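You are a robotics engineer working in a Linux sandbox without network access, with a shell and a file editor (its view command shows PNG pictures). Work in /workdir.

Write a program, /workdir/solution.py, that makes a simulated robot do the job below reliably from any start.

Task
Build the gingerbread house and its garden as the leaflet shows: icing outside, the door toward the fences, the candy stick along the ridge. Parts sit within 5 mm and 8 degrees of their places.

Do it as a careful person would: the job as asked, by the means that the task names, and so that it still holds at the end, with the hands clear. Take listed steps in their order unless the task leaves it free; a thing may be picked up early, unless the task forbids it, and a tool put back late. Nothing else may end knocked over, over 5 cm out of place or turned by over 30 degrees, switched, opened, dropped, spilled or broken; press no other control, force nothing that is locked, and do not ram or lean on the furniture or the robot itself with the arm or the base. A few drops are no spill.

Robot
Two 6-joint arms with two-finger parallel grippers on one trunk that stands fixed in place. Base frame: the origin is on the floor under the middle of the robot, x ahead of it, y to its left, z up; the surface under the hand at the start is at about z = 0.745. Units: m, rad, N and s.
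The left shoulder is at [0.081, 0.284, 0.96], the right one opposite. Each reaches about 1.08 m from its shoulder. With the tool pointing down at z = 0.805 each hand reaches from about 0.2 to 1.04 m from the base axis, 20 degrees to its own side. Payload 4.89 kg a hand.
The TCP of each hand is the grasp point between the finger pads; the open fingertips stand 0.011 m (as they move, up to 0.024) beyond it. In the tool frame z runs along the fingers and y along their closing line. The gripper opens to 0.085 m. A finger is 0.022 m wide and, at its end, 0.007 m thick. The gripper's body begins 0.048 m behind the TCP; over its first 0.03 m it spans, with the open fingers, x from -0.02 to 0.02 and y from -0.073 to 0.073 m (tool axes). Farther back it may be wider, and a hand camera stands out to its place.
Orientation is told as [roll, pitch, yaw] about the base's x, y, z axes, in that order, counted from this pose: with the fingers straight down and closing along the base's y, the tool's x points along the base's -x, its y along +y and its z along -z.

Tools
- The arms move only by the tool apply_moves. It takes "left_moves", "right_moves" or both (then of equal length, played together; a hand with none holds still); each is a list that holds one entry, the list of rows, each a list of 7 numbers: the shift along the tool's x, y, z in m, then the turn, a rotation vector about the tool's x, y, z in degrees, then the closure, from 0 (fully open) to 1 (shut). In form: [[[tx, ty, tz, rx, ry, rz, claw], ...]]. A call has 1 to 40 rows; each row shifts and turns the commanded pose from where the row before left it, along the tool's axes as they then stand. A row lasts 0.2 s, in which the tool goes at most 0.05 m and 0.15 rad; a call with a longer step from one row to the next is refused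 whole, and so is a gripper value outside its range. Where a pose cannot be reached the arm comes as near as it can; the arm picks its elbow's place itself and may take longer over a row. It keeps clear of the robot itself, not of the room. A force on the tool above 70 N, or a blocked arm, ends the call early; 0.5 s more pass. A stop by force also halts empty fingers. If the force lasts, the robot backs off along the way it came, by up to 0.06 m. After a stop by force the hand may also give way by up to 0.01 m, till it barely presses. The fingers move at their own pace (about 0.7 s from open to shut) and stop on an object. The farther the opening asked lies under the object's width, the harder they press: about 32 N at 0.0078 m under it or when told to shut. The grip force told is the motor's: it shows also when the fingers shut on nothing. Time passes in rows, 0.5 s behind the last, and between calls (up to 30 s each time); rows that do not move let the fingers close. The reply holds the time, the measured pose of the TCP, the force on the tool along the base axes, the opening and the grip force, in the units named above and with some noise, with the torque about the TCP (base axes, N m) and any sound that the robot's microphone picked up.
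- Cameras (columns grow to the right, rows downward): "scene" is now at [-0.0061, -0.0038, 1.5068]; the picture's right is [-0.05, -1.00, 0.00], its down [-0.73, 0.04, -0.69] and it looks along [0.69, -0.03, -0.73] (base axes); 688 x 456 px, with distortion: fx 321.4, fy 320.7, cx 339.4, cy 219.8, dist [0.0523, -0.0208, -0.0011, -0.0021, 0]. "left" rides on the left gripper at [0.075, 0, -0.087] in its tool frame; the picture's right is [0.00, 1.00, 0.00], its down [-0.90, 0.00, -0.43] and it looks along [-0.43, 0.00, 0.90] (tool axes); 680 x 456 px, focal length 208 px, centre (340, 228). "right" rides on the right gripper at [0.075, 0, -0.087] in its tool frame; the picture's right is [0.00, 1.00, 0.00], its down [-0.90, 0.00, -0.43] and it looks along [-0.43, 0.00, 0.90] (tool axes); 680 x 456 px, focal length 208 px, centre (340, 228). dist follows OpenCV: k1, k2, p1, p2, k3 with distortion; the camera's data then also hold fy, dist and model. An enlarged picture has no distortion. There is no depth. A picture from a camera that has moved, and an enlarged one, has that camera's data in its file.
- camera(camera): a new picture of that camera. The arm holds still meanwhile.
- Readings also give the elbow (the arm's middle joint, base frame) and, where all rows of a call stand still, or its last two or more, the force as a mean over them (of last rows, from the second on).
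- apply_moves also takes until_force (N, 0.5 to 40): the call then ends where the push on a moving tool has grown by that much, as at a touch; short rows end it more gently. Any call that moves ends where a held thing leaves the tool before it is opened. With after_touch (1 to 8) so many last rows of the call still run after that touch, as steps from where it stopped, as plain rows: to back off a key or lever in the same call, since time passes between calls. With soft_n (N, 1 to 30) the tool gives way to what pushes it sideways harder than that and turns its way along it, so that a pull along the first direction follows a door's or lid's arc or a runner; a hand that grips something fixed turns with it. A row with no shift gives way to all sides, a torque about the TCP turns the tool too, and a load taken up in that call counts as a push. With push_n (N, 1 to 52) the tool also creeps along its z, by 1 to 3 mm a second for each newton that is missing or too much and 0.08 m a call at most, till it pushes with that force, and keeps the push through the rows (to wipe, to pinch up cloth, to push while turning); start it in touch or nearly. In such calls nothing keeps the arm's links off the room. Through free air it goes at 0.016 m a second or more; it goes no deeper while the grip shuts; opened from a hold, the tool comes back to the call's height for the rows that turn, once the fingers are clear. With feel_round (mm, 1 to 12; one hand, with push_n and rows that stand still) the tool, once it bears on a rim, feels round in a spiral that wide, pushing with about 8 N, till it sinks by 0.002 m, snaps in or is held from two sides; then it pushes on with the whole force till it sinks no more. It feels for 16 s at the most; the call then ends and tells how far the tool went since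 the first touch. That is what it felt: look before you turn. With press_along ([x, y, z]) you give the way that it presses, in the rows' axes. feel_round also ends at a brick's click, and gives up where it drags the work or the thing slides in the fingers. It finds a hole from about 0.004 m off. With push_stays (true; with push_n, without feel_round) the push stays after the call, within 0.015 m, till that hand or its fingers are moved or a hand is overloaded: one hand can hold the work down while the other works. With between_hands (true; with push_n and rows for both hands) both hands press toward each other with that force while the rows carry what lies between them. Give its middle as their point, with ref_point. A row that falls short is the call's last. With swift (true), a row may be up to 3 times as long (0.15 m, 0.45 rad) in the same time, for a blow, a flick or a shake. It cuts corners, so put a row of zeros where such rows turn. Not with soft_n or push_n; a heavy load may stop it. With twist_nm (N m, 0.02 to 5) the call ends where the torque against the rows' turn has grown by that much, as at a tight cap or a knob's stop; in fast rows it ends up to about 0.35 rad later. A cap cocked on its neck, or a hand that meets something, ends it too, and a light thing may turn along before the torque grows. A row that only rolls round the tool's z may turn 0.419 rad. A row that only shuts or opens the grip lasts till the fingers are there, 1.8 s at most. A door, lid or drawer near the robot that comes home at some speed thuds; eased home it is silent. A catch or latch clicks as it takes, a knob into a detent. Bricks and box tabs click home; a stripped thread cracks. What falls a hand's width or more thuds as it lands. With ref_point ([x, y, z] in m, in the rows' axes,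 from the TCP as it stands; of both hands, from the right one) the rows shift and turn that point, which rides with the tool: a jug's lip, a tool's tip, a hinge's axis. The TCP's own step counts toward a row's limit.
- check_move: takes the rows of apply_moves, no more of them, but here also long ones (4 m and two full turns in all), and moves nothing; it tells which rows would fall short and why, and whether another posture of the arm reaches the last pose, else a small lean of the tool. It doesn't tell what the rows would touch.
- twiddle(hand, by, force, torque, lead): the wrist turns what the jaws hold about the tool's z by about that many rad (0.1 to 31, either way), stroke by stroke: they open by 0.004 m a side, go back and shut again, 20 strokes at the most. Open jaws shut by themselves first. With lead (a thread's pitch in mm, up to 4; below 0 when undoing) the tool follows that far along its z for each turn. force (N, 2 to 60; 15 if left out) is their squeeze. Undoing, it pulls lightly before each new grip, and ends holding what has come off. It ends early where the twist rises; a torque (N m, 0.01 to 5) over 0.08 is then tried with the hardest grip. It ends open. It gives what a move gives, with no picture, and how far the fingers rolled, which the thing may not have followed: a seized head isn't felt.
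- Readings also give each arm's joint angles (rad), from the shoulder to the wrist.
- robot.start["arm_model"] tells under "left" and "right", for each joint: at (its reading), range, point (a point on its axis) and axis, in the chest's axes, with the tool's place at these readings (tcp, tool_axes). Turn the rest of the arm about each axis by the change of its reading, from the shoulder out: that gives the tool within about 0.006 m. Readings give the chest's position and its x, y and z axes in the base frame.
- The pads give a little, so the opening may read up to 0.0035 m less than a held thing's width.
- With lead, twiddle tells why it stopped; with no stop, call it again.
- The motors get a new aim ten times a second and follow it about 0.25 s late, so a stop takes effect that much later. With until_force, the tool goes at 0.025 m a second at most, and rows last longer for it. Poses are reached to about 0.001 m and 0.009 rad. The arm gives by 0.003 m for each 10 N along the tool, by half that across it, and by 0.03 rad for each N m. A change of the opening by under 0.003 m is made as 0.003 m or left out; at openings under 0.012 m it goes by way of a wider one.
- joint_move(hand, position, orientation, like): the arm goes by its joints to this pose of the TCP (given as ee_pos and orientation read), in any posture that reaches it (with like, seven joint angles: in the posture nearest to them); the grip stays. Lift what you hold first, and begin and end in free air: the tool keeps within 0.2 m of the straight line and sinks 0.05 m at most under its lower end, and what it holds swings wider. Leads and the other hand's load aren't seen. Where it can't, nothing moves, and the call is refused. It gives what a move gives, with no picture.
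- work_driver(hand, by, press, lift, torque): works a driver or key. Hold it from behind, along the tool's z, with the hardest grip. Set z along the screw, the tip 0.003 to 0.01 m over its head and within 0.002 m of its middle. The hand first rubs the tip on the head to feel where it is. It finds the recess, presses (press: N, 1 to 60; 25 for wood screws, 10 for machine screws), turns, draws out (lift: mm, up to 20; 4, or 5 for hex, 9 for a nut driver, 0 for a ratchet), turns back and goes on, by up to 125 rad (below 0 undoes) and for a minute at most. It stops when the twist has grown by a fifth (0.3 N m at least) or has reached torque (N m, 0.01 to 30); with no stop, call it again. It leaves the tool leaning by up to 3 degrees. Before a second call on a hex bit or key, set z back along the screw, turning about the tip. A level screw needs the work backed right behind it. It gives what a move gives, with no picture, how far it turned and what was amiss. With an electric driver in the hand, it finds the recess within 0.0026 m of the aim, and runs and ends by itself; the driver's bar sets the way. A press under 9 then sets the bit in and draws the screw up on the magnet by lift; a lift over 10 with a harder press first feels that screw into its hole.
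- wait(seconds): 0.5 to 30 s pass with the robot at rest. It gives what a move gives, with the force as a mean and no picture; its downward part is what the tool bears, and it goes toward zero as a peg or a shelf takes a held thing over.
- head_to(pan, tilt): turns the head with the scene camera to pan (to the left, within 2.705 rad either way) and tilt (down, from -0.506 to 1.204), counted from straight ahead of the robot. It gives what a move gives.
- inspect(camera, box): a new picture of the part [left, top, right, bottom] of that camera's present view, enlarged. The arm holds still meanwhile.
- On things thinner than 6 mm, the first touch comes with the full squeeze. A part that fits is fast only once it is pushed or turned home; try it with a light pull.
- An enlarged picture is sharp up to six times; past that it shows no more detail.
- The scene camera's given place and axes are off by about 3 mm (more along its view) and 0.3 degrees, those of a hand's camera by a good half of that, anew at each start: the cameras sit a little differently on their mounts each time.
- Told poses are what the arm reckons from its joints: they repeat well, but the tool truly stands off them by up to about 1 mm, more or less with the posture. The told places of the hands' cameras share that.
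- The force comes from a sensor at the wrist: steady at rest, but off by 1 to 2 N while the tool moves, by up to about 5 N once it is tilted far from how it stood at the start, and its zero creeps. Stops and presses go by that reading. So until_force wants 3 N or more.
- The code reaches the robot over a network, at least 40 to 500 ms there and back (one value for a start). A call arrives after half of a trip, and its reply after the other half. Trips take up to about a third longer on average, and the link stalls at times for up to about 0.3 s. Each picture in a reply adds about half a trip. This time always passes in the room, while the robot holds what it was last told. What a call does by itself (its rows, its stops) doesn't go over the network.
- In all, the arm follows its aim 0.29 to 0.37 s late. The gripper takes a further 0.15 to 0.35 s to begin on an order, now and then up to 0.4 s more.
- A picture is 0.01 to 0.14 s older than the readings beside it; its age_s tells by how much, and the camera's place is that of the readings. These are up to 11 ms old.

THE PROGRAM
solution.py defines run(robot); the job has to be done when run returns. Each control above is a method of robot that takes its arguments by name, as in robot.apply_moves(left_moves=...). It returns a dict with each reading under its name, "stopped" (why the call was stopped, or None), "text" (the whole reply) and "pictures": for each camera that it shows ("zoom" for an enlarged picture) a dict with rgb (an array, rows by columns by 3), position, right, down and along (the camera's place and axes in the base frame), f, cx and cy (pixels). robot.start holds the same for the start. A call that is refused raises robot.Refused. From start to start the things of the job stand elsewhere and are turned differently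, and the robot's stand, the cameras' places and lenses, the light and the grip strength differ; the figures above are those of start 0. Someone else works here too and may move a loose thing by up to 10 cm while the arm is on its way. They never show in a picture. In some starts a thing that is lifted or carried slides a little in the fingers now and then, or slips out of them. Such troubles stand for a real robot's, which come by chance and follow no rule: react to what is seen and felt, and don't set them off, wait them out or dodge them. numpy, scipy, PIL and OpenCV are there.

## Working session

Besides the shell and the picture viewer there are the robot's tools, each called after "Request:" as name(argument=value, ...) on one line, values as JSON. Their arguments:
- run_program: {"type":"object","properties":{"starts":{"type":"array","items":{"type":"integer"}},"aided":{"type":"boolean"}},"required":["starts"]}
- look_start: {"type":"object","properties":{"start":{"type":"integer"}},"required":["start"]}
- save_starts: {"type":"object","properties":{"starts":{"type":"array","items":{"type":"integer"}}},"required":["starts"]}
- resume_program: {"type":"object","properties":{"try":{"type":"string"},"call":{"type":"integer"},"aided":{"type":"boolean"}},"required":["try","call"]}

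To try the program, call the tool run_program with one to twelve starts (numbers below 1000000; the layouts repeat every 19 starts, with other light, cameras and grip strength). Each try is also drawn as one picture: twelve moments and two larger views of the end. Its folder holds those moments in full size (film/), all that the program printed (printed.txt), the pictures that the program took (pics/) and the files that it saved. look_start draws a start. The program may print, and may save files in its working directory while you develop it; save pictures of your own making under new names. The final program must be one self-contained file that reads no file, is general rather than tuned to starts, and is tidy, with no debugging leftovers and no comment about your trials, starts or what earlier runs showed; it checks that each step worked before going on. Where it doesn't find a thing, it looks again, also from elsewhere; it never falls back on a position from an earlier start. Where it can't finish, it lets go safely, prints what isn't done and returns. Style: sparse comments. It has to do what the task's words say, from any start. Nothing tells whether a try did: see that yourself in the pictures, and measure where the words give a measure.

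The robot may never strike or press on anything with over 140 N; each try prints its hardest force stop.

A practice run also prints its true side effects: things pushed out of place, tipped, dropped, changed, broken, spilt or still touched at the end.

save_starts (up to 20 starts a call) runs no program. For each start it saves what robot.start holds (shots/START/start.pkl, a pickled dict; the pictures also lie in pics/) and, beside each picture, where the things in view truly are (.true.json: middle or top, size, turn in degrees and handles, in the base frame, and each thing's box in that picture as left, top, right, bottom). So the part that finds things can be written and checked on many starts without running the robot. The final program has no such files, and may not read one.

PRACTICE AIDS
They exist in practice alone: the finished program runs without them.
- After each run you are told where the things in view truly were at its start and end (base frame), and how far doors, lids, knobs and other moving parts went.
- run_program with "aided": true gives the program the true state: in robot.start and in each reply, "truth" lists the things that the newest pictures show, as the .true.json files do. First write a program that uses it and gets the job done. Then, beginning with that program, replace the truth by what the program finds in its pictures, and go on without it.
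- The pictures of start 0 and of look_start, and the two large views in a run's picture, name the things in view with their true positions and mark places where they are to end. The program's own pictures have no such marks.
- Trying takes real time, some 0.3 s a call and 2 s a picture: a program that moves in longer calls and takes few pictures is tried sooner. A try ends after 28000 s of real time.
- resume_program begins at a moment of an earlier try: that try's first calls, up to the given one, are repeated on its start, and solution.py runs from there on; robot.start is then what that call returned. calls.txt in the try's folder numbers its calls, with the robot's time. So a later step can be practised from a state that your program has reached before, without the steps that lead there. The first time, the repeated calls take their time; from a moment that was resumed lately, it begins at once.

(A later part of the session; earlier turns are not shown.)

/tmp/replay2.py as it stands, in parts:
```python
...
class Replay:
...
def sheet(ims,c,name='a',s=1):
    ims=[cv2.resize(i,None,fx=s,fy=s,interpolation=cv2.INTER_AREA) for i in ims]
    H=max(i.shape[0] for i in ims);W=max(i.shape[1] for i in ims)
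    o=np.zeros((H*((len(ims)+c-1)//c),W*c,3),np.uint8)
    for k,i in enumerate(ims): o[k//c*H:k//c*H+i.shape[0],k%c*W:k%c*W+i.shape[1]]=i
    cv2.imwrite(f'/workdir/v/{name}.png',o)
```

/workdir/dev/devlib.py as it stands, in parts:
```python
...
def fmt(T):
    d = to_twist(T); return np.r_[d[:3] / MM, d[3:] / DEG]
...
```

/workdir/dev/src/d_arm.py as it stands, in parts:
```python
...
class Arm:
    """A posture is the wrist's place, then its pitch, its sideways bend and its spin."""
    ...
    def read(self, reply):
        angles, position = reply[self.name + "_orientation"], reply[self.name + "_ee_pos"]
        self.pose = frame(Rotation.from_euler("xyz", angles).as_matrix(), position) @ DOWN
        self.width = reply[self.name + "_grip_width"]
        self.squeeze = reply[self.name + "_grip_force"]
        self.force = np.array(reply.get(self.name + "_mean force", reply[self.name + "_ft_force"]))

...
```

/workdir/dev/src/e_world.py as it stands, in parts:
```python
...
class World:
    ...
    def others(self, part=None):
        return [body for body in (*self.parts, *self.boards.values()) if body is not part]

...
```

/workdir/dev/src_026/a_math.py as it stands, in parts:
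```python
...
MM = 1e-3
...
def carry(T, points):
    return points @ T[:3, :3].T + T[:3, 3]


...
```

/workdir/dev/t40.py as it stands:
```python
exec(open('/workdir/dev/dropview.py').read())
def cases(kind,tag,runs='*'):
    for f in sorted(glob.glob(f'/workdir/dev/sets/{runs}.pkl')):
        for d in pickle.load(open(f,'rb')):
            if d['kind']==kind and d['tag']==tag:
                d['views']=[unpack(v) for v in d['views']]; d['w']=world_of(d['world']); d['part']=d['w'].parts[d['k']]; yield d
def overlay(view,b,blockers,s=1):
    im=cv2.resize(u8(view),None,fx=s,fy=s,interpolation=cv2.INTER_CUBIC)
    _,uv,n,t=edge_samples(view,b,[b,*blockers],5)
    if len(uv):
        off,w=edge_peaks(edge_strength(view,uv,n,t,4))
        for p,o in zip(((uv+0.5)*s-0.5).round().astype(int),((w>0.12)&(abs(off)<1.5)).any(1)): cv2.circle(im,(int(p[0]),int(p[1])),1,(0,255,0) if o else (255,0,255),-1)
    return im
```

View /workdir/v/a.png

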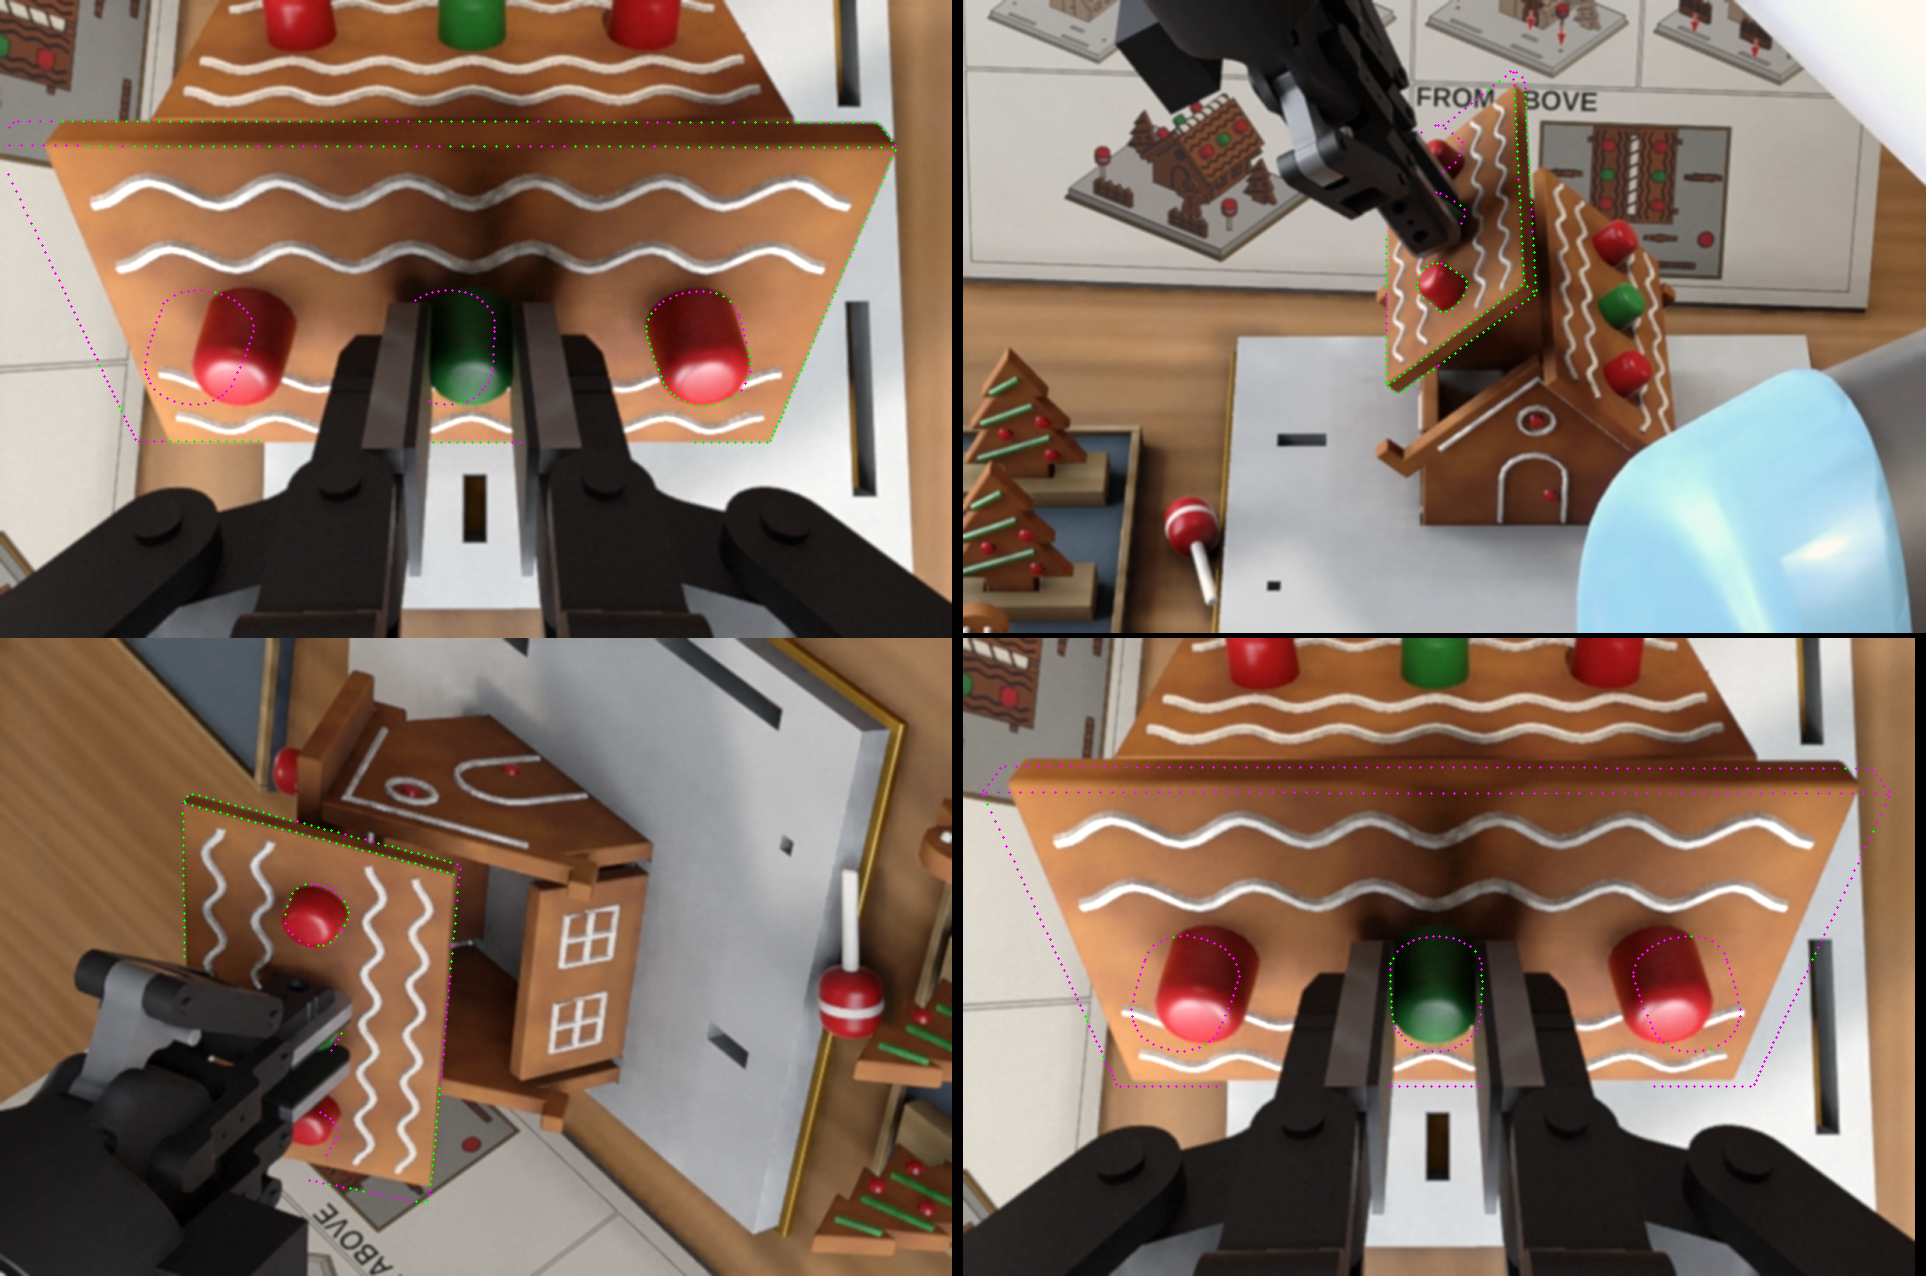

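```bash
cd /workdir; cat > /tmp/t.py <<'E'
exec(open('/workdir/dev/t40.py').read())
ims=[]
for d in cases('roof','fetch','029_start116'):
    p=d['part']; bl=d['w'].others(p); start=p.pose
    print(d['n'],d['line'],[(round(v.f),v.centre,v.size) for v in d['views']])
    if d['n'] in(213,186): ims+=[overlay(v,p,bl,1.3) for v in d['views'][:1]]
for d in cases('roof','sight','029_start116'):
    p=d['part']; bl=d['w'].others(p)
    print(d['n'],d['line'],[(round(v.f),v.centre,v.size) for v in d['views']], fmt(inv(d['tool'])@p.pose), fmt(inv(d['tool'])@d['views'][0].pose))
    if d['n'] in(194,267): ims+=[overlay(v,p,bl,1.3) for v in d['views'][:1]]
sheet(ims,2)
E
python3 /tmp/t.py
```

```text
182 fetch roof [736.95 -285.12 750.61 0.18 -0.22 83.24] 0.79 0.86 768 [(545, array([357.8, 348.1]), array([680, 456])), (1789, array([-141.9,  331.2]), array([688, 452])), (1248, array([1158.5,  881.5]), array([680, 456]))]
186 fetch roof [737.22 -285.17 750.6 0.26 -0.21 83.19] 0.79 0.85 684 [(381, array([360.6, 277. ]), array([680, 456])), (1789, array([-139. ,  331.2]), array([688, 452])), (1241, array([1150.7,  877.7]), array([680, 456]))]
209 fetch roof [723.55 -389.57 750.78 -0.28 0.33 83.21] 0.78 0.89 817 [(483, array([359.2, 438.7]), array([680, 456])), (1791, array([-321.4,  313.3]), array([688, 452])), (1248, array([1266.5,  989.5]), array([680, 456]))]
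213 fetch roof [723.5 -389.26 750.83 -0.38 0.43 83.17] 0.81 0.82 785 [(369, array([356.4, 336.6]), array([680, 456])), (1791, array([-318.5,  313.3]), array([688, 452])), (1248, array([1266.5,  989.5]), array([680, 456]))]
255 fetch roof [624.84 -516.38 750.47 6.4 -7.52 83.12] 0.69 0.91 802 [(564, array([365.2, 314.2]), array([680, 456])), (1797, array([-598.4,  182.4]), array([688, 452])), (1248, array([1416.5, 1289.5]), array([680, 456]))]
259 fetch roof [624.93 -516.18 750.54 6.21 -7.53 83.3 ] 0.65 0.89 750 [(386, array([359.9, 254.4]), array([680, 456])), (1797, array([-598.4,  182.4]), array([688, 452])), (1248, array([1416.5, 1295.5]), array([680, 456]))]
194 sight roof [-1.98 0.46 0.69 0.1 1.26 0.12] 0.59 0.65   [(383, array([528.4, 259.7]), array([680, 456])), (1793, array([191.2, 468. ]), array([688, 452])), (1241, array([1019.5,  621.2]), array([680, 456]))] [  0.03  -0.62  33.4  126.81 127.55   0.06] [ 74.41   0.04 -85.84 -19.91 -19.73  88.17]
198 sight roof [-0.07 -0.27 0.32 -0.02 -0.12 -0.21] 0.57 0.66   [(347, array([534.5, 245. ]), array([680, 456])), (1793, array([194.2, 444.3]), array([688, 452])), (1248, array([984.5, 629.5]), array([680, 456]))] [  0.03  -0.62  33.4  126.81 127.55   0.06] [ 74.1    0.3  -85.91 -19.97 -19.68  88.21]
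221 sight roof [0.97 0.82 -1.99 2.15 -2.47 1.34] 0.45 0.81 SLID  [(548, array([336.9, 161.6]), array([680, 456])), (1795, array([324.6, 462.6]), array([688, 452])), (1248, array([954.5, 557.5]), array([680, 456]))] [   5.56   -0.09   34.16   -0.11 -164.98   -0.15] [ 76.36  -0.66 -85.18 -19.9  -19.74  88.17]
225 sight roof [-0.81 0.03 5.99 0.35 179.9 -0.1 ] 0.54 0.78 SLID high [(548, array([336.9, 160.3]), array([680, 456])), (1795, array([318.9, 492.3]), array([688, 452])), (1241, array([1001.6,  555.6]), array([680, 456]))] [   5.56   -0.09   34.16   -0.11 -164.98   -0.15] [ 76.42  -0.78 -85.08 -20.02 -19.69  88.23]
267 sight roof [1.32 -0.47 -0.51 -1.4 0.29 -0.27] 0.41 0.78 SLID  [(296, array([337.4, 324.4]), array([680, 456])), (1795, array([321.6, 462.6]), array([688, 452])), (1248, array([954.5, 563.5]), array([680, 456]))] [ -6.46   0.36  34.07   0.32 165.18  -0.09] [ 73.58   0.67 -85.17 -20.07 -19.7   88.17]
271 sight roof [1.54 -0.73 -0.81 -1.63 0.24 -0.74] 0.45 0.8 SLID high [(289, array([338.8, 316.5]), array([680, 456])), (1795, array([318.9, 492.3]), array([688, 452])), (1241, array([1001.6,  555.6]), array([680, 456]))] [ -6.46   0.36  34.07   0.32 165.18  -0.09] [ 73.61   0.44 -85.46 -19.98 -19.73  88.2 ]
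275 sight roof [-1.14 -0.52 0.03 -0.72 0.22 -0.35] 0.35 0.71   [(307, array([340.2, 319. ]), array([680, 456])), (1791, array([321.7, 444.3]), array([688, 452])), (1241, array([918.1, 561.5]), array([680, 456]))] [ -6.46   0.36  34.07   0.32 165.18  -0.09] [ 73.33   0.42 -85.42 -20.07 -19.75  88.17]
```

View /workdir/v/a.png

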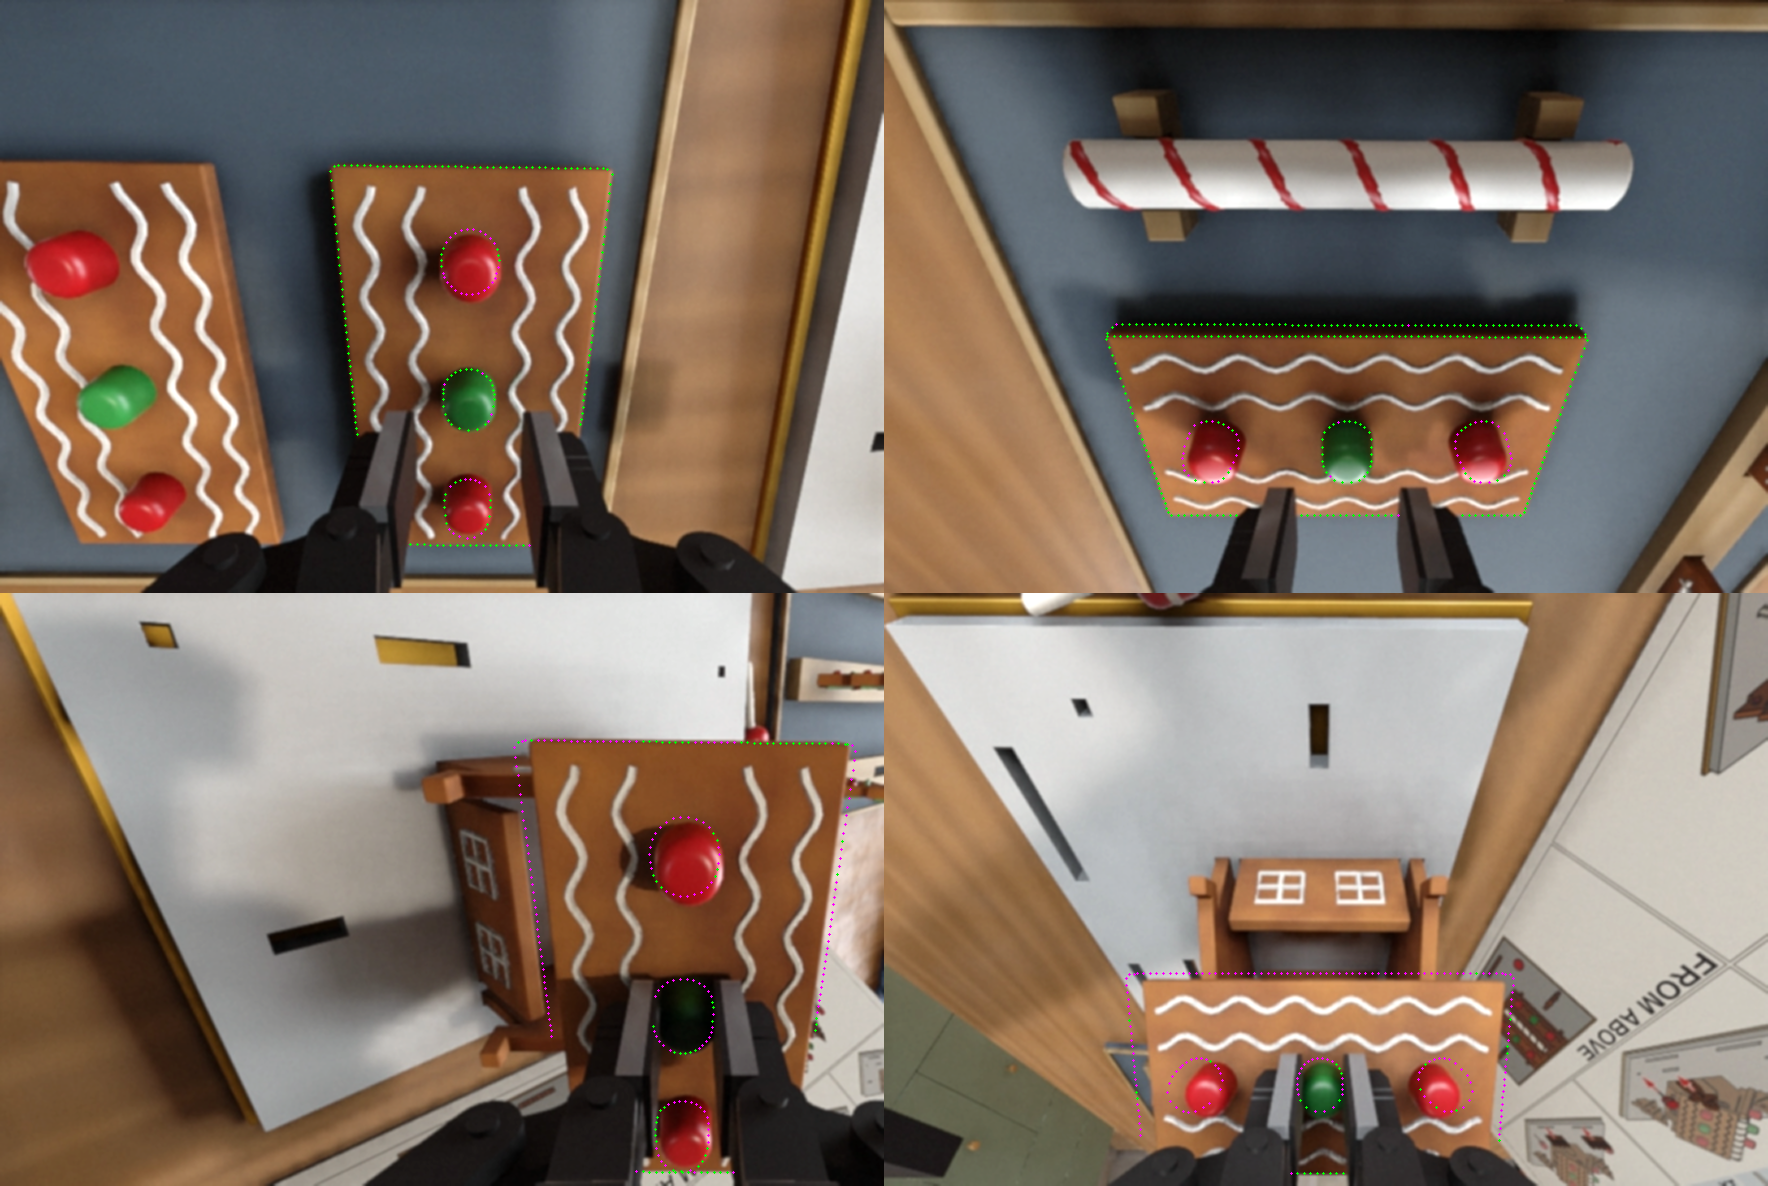

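```bash
cd /workdir; cat > /tmp/t.py <<'E'
exec(open('/workdir/dev/t40.py').read())
ims=[]
for d in cases('roof','fetch','029_start116'):
    p=d['part']; bl=d['w'].others(p); start=p.pose
    if d['n'] in(213,): ims+=[overlay(v,p,bl,1.3) for v in d['views'][1:]]
for d in cases('roof','placed','029_start116'):
    p=d['part']; bl=d['w'].others(p); print(d['n'],d['line'])
    if len(ims)<6: ims+=[overlay(v,p,bl,1.3) for v in d['views'][:2]]
sheet(ims,2)
r=Replay('029_start116')
for k in (218,222,264,268,191,195):
    a=Arm(Fake,'right'); 
    if r.L[k][0]=='apply_moves':
        a.read(r.get(k)); pic=r.L[k+1][2]['pictures']['zoom']; print(k,r.L[k+1][1],(carry(inv(a.pose),np.array(pic['position']))/MM), pic.keys(), pic.get('age_s'), pic['f'], r.L[k+1][2]['text'][:300])
E
python3 /tmp/t.py; cat runs/029_start116/pics/*221*.json runs/029_start116/pics/*219*.json 2>/dev/null| head -30; ls runs/029_start116/pics | head -5
```

```text
205 placed roof [-0.4 0.37 -0.05 0.26 -0.23 0.21] 0.67 0.87
282 placed roof [0.21 0.98 -0.35 0.35 -0.09 0.21] 0.59 0.94
218 {'camera': 'right', 'box': [212, 167, 470, 339]} [ 76.46  -0.6  -87.94] dict_keys(['position', 'right', 'down', 'along', 'f', 'cx', 'cy', 'age_s', 'rgb']) 0.027 548.2 2.64 times; it has an f, cx and cy of its own
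222 {'camera': 'right', 'box': [212, 167, 470, 340]} [ 76.52  -0.73 -87.84] dict_keys(['position', 'right', 'down', 'along', 'f', 'cx', 'cy', 'age_s', 'rgb']) 0.024 548.2 2.64 times; it has an f, cx and cy of its own
264 {'camera': 'right', 'box': [103, 0, 580, 320]} [ 73.68   0.73 -87.93] dict_keys(['position', 'right', 'down', 'along', 'f', 'cx', 'cy', 'age_s', 'rgb']) 0.034 296.4 1.42 times; it has an f, cx and cy of its own
268 {'camera': 'right', 'box': [96, 0, 585, 328]} [ 73.71   0.5  -88.22] dict_keys(['position', 'right', 'down', 'along', 'f', 'cx', 'cy', 'age_s', 'rgb']) 0.024 289.2 1.39 times; it has an f, cx and cy of its own
191 {'camera': 'right', 'box': [53, 87, 422, 334]} [ 74.5   0.1 -88.6] dict_keys(['position', 'right', 'down', 'along', 'f', 'cx', 'cy', 'age_s', 'rgb']) 0.025 383.3 1.84 times; it has an f, cx and cy of its own
195 {'camera': 'right', 'box': [19, 81, 427, 354]} [ 74.2    0.36 -88.67] dict_keys(['position', 'right', 'down', 'along', 'f', 'cx', 'cy', 'age_s', 'rgb']) 0.04 346.6 1.67 times; it has an f, cx and cy of its own
000_left.json
000_left.png
000_right.json
000_right.png
000_scene.json
```

View /workdir/v/a.png

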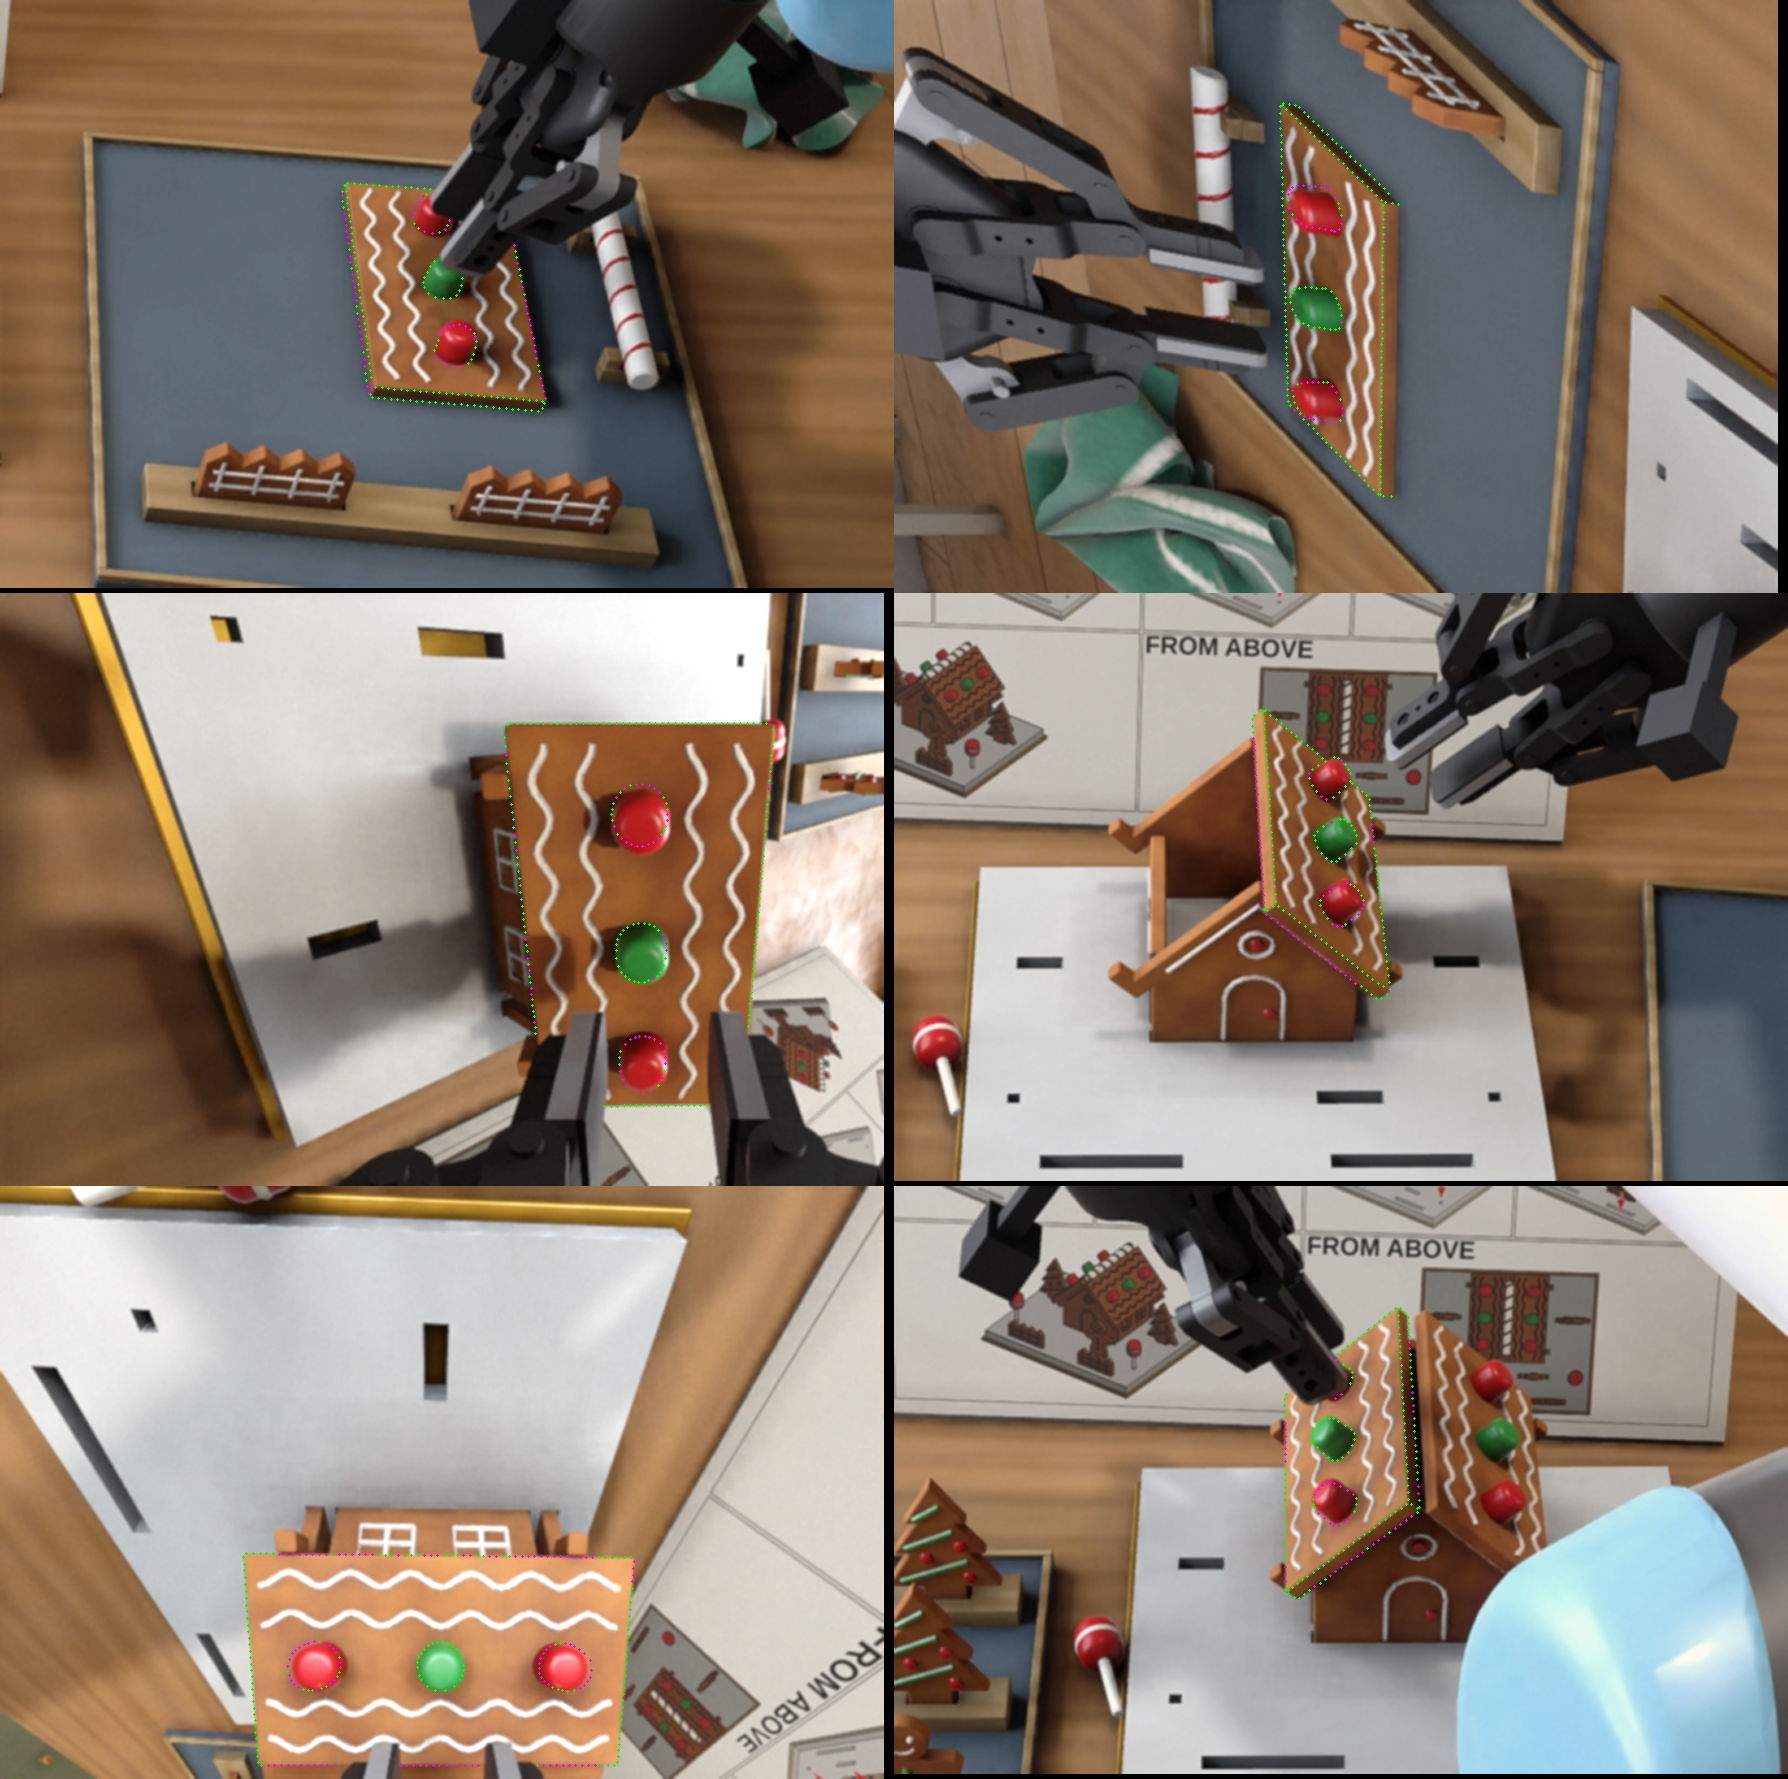

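```bash
cd /workdir; wc -l dev/src/*.py dev/devlib.py; ls runs | tail -12; cat dev/mk.sh
```

```text
    89 dev/src/a_math.py
   232 dev/src/b_shapes.py
   378 dev/src/c_vision.py
   163 dev/src/d_arm.py
   334 dev/src/e_world.py
   403 dev/src/f_plan.py
   416 dev/src/g_build.py
    64 dev/devlib.py
  2079 total
029_start112
029_start113
029_start114
029_start115
029_start116
029_start117
029_start118
030_start111
030_start113
031_start113
032_start107
033_start114
cd /workdir; cat dev/src/*.py dev/devlib.py $1 > solution.py; python3 -c "import solution"
```

```bash
cd /workdir; cat dev/src/a_math.py dev/src/b_shapes.py
```

```text
"""Builds the gingerbread house and its garden in the order of the leaflet."""
from contextlib import suppress
from copy import copy
from functools import cached_property, lru_cache
from itertools import chain

import cv2
import numpy as np
from numpy.linalg import inv
from scipy.ndimage import maximum_filter1d
from scipy.spatial import Delaunay, KDTree
from scipy.spatial.transform import Rotation

MM = 1e-3
DEG = np.pi / 180
X, Y, Z = np.eye(3)
DOWN = np.diag([-1.0, 1.0, -1.0, 1.0])


# ---------------------------------------------------------------- poses

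def frame(R=np.eye(3), p=(0, 0, 0)):
    T = np.eye(4)
    T[:3, :3], T[:3, 3] = R, p
    return T


def shift(x, y=None, z=None):
    return frame(p=x if y is None else (x, y, z))


def turn(axis, angle=1.0):
    return frame(Rotation.from_rotvec(np.asarray(axis, float) * angle).as_matrix())


def carry(T, points):
    return points @ T[:3, :3].T + T[:3, 3]


def to_pose(twist):
    return shift(twist[:3]) @ turn(twist[3:])


def to_twist(T):
    return np.r_[T[:3, 3], Rotation.from_matrix(T[:3, :3]).as_rotvec()]


def gap(A, B):
    """Distance and angle between two poses."""
    d = to_twist(inv(A) @ B)
    return np.linalg.norm(d[:3]), np.linalg.norm(d[3:])


def unit(v):
    return v / (np.linalg.norm(v, axis=-1, keepdims=True) + 1e-12)


def wrap(angle):
    return (angle + np.pi) % (2 * np.pi) - np.pi


def yaw_of(T):
    return np.arctan2(T[1, 0], T[0, 0])


def swing(a, b):
    """Rotation vector of the shortest turn from direction a to direction b."""
    axis = np.cross(a, b)
    return unit(axis) * np.arctan2(np.linalg.norm(axis), a @ b)


def raised(T, height):
    return shift(0, 0, height) @ T


def way_out(T):
    """The direction nearest to upward in which a tool's fingers slide off what is between them."""
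    return unit(Z - T[2, 1] * T[:3, 1])


def backed(T, distance):
    return shift(way_out(T) * distance) @ T


def line(A, B, step, angle_step=0.14):
    """Poses along the straight way from A (left out) to B."""
    d = to_twist(inv(A) @ B)
    n = int(np.ceil(max(np.linalg.norm(d[:3]) / step, np.linalg.norm(d[3:]) / angle_step, 1e-6)))
    return [A @ to_pose(d * k / n) for k in range(1, n + 1)]


# ---------------------------------------------------------------- the kit (sizes in mm)

def at(x, y, z=0, yaw=0):
    return shift(x * MM, y * MM, z * MM) @ turn(Z, yaw * DEG)


def normal_of(face):
    return unit(np.cross(face - face[0], np.roll(face, -1, 0) - face[0]).sum(0))


def prism(outline, y0, y1):
    """Faces of an anticlockwise outline in x and z, drawn out along y."""
    front, back = (np.array([(x, y, z) for x, z in outline]) * MM for y in (y0, y1))
    rim = [np.array([front[i], front[i - 1], back[i - 1], back[i]]) for i in range(len(front))]
    return [front, back[::-1]] + rim


def block(x0, x1, y0, y1, z0, z1):
    return prism([(x0, z0), (x1, z0), (x1, z1), (x0, z1)], y0, y1)


def box(x0, x1, y0, y1, z0, z1):
    """Pose and half sizes."""
    return at((x0 + x1) / 2, (y0 + y1) / 2, (z0 + z1) / 2), np.array([x1 - x0, y1 - y0, z1 - z0]) * MM / 2


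def box_gap(points, boxes):
    """The least distance from the points to the boxes."""
    gaps = [np.linalg.norm(np.maximum(abs(carry(inv(place), points)) - half, 0), axis=1).min(initial=1)
            for place, half in boxes]
    return min(gaps)


def lathe(profile, place=np.eye(4), n=20):
    """Faces of a profile of (radius, z), listed upward, turned about z."""
    a = np.arange(n) * 2 * np.pi / n
    rings = [carry(place, np.c_[r * np.cos(a), r * np.sin(a), np.full(n, z)] * MM) for r, z in profile]
    walls = [np.array([lo[i - 1], lo[i], hi[i], hi[i - 1]])
             for lo, hi in zip(rings, rings[1:]) for i in range(n)]
    return [rings[0][::-1], rings[-1]] + walls


def mirrored(half):
    return half + [(-x, z) for x, z in half[::-1] if x]


def triangles(face):
    if len(face) == 4:
        return face[[[0, 1, 2], [0, 2, 3]]]
    flat = np.delete(face, np.argmax(abs(normal_of(face))), 1).astype(np.float32) / MM
    keep = [t for t in Delaunay(flat).simplices
            if cv2.pointPolygonTest(flat, tuple(map(float, flat[t].mean(0))), False) > 0]
    return face[np.array(keep)]


def outline_marks(x0, x1, y0, y1, z, inward, colour):
    """Edges of a level rectangle whose inside (inward = 1) or outside (-1) has the colour."""
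    c = np.array([(x0, y0, z), (x1, y0, z), (x1, y1, z), (x0, y1, z)]) * MM
    return [(c[i - 1], c[i], Z, Z, inward * np.cross(Z, unit(c[i] - c[i - 1])), TONES[colour], (1, 0, 0))
            for i in range(4)]


class Shape:
    """Triangles that hide, edges that are fitted to pictures, and points on the surface."""

    def __init__(self, pieces, marks=(), fillet=0.0):
        edges, tris = list(marks), []
        for faces, colour in pieces:
            seen = {}
            for face in faces:
                n = normal_of(face)
                tris += [(t, n, colour or "") for t in triangles(face)]
                for a, b in zip(face, np.roll(face, -1, 0)):
                    key = frozenset((tuple(a.round(6)), tuple(b.round(6))))
                    if key in seen and colour:
                        m = seen[key]
                        radius = fillet if np.cross(n, m) @ unit(b - a) > 0.3 else 0.0
                        edges.append((a, b, n, m, -(n + m), TONES[colour], (0, n @ m < 0.75, radius)))
                    seen[key] = n
        self.tris, self.facing, self.colours = (np.array(column) for column in zip(*tris))
        self.edges = np.array(edges, float).reshape(-1, 7, 3)
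        self.corners = np.unique(self.tris.reshape(-1, 3).round(6), axis=0)
        self.middle = (self.corners.min(0) + self.corners.max(0)) / 2
        self.half = self.corners.max(0) - self.middle
        self.radius = np.linalg.norm(self.corners - self.middle, axis=1).max()

    @cached_property
    def surface(self):
        """Points about 2.5 mm apart, and the triangle of each."""
        found = []
        for a, b, c in self.tris:
            n = int(max(np.linalg.norm([a - b, b - c, c - a], axis=1)) / (2 * MM)) + 1
            u, v = np.array(np.triu_indices(n + 1))[:, :, None] / n
            found.append(a + u * (b - a) + (1 - v) * (c - a))
        owner = np.repeat(np.arange(len(found)), [len(points) for points in found])
        found = np.vstack(found)
        keep = np.unique((found / (2.5 * MM)).round() @ (1, 1e3, 1e6), return_index=True)[1]
        return found[keep], owner[keep]


def boxy(boxes, marks=(), colour=None):
    shape = Shape([([carry(place, face) for face in block(*np.outer(half / MM, (-1, 1)).ravel())], colour)
                   for place, half in boxes], marks)
    shape.boxes = boxes
    return shape


# Directions in (r, g, b) in which each colour stands out from what is around it.
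TONES = {"brown": (0.35, 0, -1), "white": (0, 0, 1), "tan": (1, 0, 0), "red": (0.6, -1, 0), "green": (-1, 1, -0.3),
         "pale": (0, 0, 0)}

TABLE, FLOOR = 0.745, 0.751
THICK, BOARD_TOP = 7 * MM, 10 * MM
HEAD_AT, HEAD_RADIUS = 46 * MM, 10.5 * MM
HEAD = [(4.2, -11.5), (7.6, -10), (9.6, -7.8), (10.5, -5)]
HEAD = [(r, 46 + z) for r, z in [(1, -12)] + HEAD + [(r, -z) for r, z in HEAD[::-1]] + [(1, 12)]]
GUMDROP = [(8, 7), (7.7, 14), (7.1, 18.5), (6, 20.4), (4.5, 21)]
MAN_HEAD = [(10.5 * np.cos(a), 56.5 + 10.5 * np.sin(a)) for a in np.arange(-54, 90, 18) * DEG]
OUTLINES = {
    "gable": [(45, 0), (45, 45.4), (51.7, 38.7), (64.5, 51.5), (59.5, 56.5), (53, 50), (0, 103)],
    "side": [(39, 0), (39, 55)],
    "tree": [(10, 0), (9.5, 17.6), (25.3, 17.6), (13.4, 37.6), (20.2, 37.6), (8.8, 55.3), (13.6, 55.3), (0, 77.6)],
    "man": [(14, 0), (14, 18), (9, 34), (21, 36), (23, 41), (21, 45), (5.5, 46)] + MAN_HEAD + [(0, 67)],
    "fence": [(30, 0), (30, 30), (22.5, 37), (15, 30), (7.5, 37), (0, 30)],
}
SHAPES = {kind: Shape([(prism(mirrored(half), -3.5, 3.5), "brown")], fillet=0.5 * MM)
          for kind, half in OUTLINES.items()}
SHAPES["roof"] = Shape([(block(-36.5, 36.5, -65, 65, 0, 7), "brown")]
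                       + [(lathe(GUMDROP, shift(0, y * MM, 0), 14), colour)
                          for y, colour in ((-42, "red"), (0, "green"), (42, "red"))], fillet=0.7 * MM)
SHAPES["candy"] = Shape([(lathe([(6, -55), (6, 55)], turn(X, np.pi / 2)), "white")])
SHAPES["lollipop"] = Shape([(lathe([(2.5, 0), (2.5, 35)]), "pale"), (lathe(HEAD), "red")])


def plate_of(kind):
    """The frame of a part's biscuit, whose -y face has the icing."""
    return at(0, 0, 3.5) @ turn(X, -np.pi / 2) if kind == "roof" else np.eye(4)


def roof_place(side):
    return at(0, 36.5, 101, 90 - 90 * side) @ turn(Y, 45 * DEG) @ at(38, 0)


# The leaflet's steps: kind, marking, place on the base. Icing is on a part's -y face, and
# the base's -y side is the one with the fences. All boards have z = 0 at FLOOR.
STEPS = [
    [("gable", "door", at(0, -12.5, -2)), ("gable", "window", at(0, 82.5, -2, 180))],
    [("side", "windows", at(41.5, 35, -2, 90)), ("side", "windows", at(-41.5, 35, -2, -90))],
    [("roof", None, roof_place(1)), ("roof", None, roof_place(-1))],
    [("candy", None, at(0, 35, 107.5))],
    [("tree", None, at(96, 35, -2)), ("tree", None, at(-96, 35, -2))],
    [("man", None, at(42, -50, -2)), ("lollipop", None, at(105, -50, -2)), ("lollipop", None, at(-105, -50, -2))],
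    [("fence", None, at(62, -87, -2)), ("fence", None, at(-62, -87, -2))],
]
SLOTS = {
    "base": [(kind, place) for step in STEPS for kind, _, place in step],
    "rack": [("gable", at(-50, 100)), ("gable", at(-50, 35)), ("side", at(-50, -30)), ("side", at(-50, -95)),
             ("tree", at(85, 100)), ("tree", at(85, 35)), ("man", at(85, -30)),
             ("lollipop", at(40, -95)), ("lollipop", at(100, -95))],
    "tray": [("fence", at(-60, -90)), ("fence", at(45, -90)), ("candy", at(103, 45, 14))],
}
LEDGES = [("candy", roof_place(side) @ at(-13.7, 0, 13)) for side in (1, -1)]
RAILS = {"rack": [(-109.5, 118, y - 12, y + 12) for y in (-95, -30, 35, 100)], "tray": [(-110, 95, -102, -78)]}


def slot_marks(slots, colour, play):
    marks = []
    for kind, place in slots:
        if kind in OUTLINES or kind == "lollipop":
            half = np.add((OUTLINES[kind][0][0], 3.5), play) if kind in OUTLINES else (2.85, 2.85)
            w, d = abs(place[:2, :2] @ half)
            x, y = place[:2, 3] / MM
            marks += outline_marks(x - w, x + w, y - d, y + d, 10, -1, colour)
    return marks


def tray_shape(name, extras):
    rails, slots = RAILS[name], SLOTS[name]
    rims = [(-130, 130, -135, -131), (-130, 130, 131, 135), (-130, -126, -131, 131), (126, 130, -131, 131)]
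    boxes = [(-130, 130, -135, 135, -6, 0)] + [(*r, 0, 3) for r in rims] + [(*r, 0, 10) for r in rails] + extras
    marks = outline_marks(-126.1, 126.1, -131.5, 131.5, 3, -1, "tan") + slot_marks(slots, "tan", (1.1, 0.7))
    for rail in rails:
        marks += outline_marks(*rail, 10, 1, "tan")
    return boxy([box(*sides) for sides in boxes], marks)


SHAPES["base"] = boxy([box(-125.9, 125.9, -100.8, 100.8, -2.4, 10), box(-130, 130, -105, 105, -6, -2.4)],
                      outline_marks(-126.3, 126.3, -101.3, 101.3, 10, 1, "white")
                      + outline_marks(-126, 126, -100.9, 100.9, -2.3, -1, "brown")
                      + slot_marks(SLOTS["base"], "white", (0.6, 0.35)))
SHAPES["rack"] = tray_shape("rack", [])
SHAPES["tray"] = tray_shape("tray", [(x, x + 6, y - 5, y + 5, 0, 14) for x in (90.5, 109.5) for y in (4, 86)])
SHAPES["leaflet"] = boxy([(at(0, 0, -6) @ turn(X, 60 * DEG) @ at(0, 148.5), np.array([210, 148.5, 1]) * MM)], (), "white")


# ---------------------------------------------------------------- the gripper (tool axes)

LENS = np.array([0.075, 0, -0.087])


def fingertip(width):
    """How far the fingertips stand beyond the TCP at an opening."""
    return np.sqrt(0.057 ** 2 - (width / 2 - 0.0058) ** 2) - 0.0327


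def gripper_boxes(width):
    """Poses and half sizes of the boxes that make up the gripper, its camera last."""
    h, tip = width / 2 / MM, fingertip(width) / MM
    bars = [((h + 3.75, tip), (h + 3.75, tip - 38), 7.5, 11),
            ((h + 10, tip - 6.5), (h + 10, tip - 46), 6, 7.5),
            ((h + 5, tip - 48), (h + 29.5, tip - 49), 13, 13.5),
            ((h + 9, tip - 37), (13, -83), 13, 19.5),
            ((h + 24, tip - 48), (58 + 0.15 * h, -66 - 0.55 * h), 13, 13.5),
            ((25, -92), (62, -68 - 0.5 * h), 20, 12),
            ((15, -49), (15, -105), 50, 19),
            ((18, -102), (18, -200), 40, 38)]
    boxes = []
    for a, b, thickness, half_x in bars:
        a, b = np.array([0, *a]) * MM, np.array([0, *b]) * MM
        along = unit(b - a)
        place = frame(np.c_[X, np.cross(along, X), along], (a + b) / 2)
        half = np.array([half_x * MM, thickness / 2 * MM, np.linalg.norm(b - a) / 2])
        boxes += [(place, half), (turn(Z, np.pi) @ place, half)]
    return boxes + [(shift(0.055, 0, -0.116), np.array([0.025, 0.008, 0.011])),
                    (shift(0.081, 0, -0.0996) @ turn(Y, -25.5 * DEG), np.array([0.016, 0.016, 0.0135]))]


@lru_cache
def gripper_shape(width, with_camera=True):
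    return boxy(gripper_boxes(width)[:None if with_camera else -2])
```

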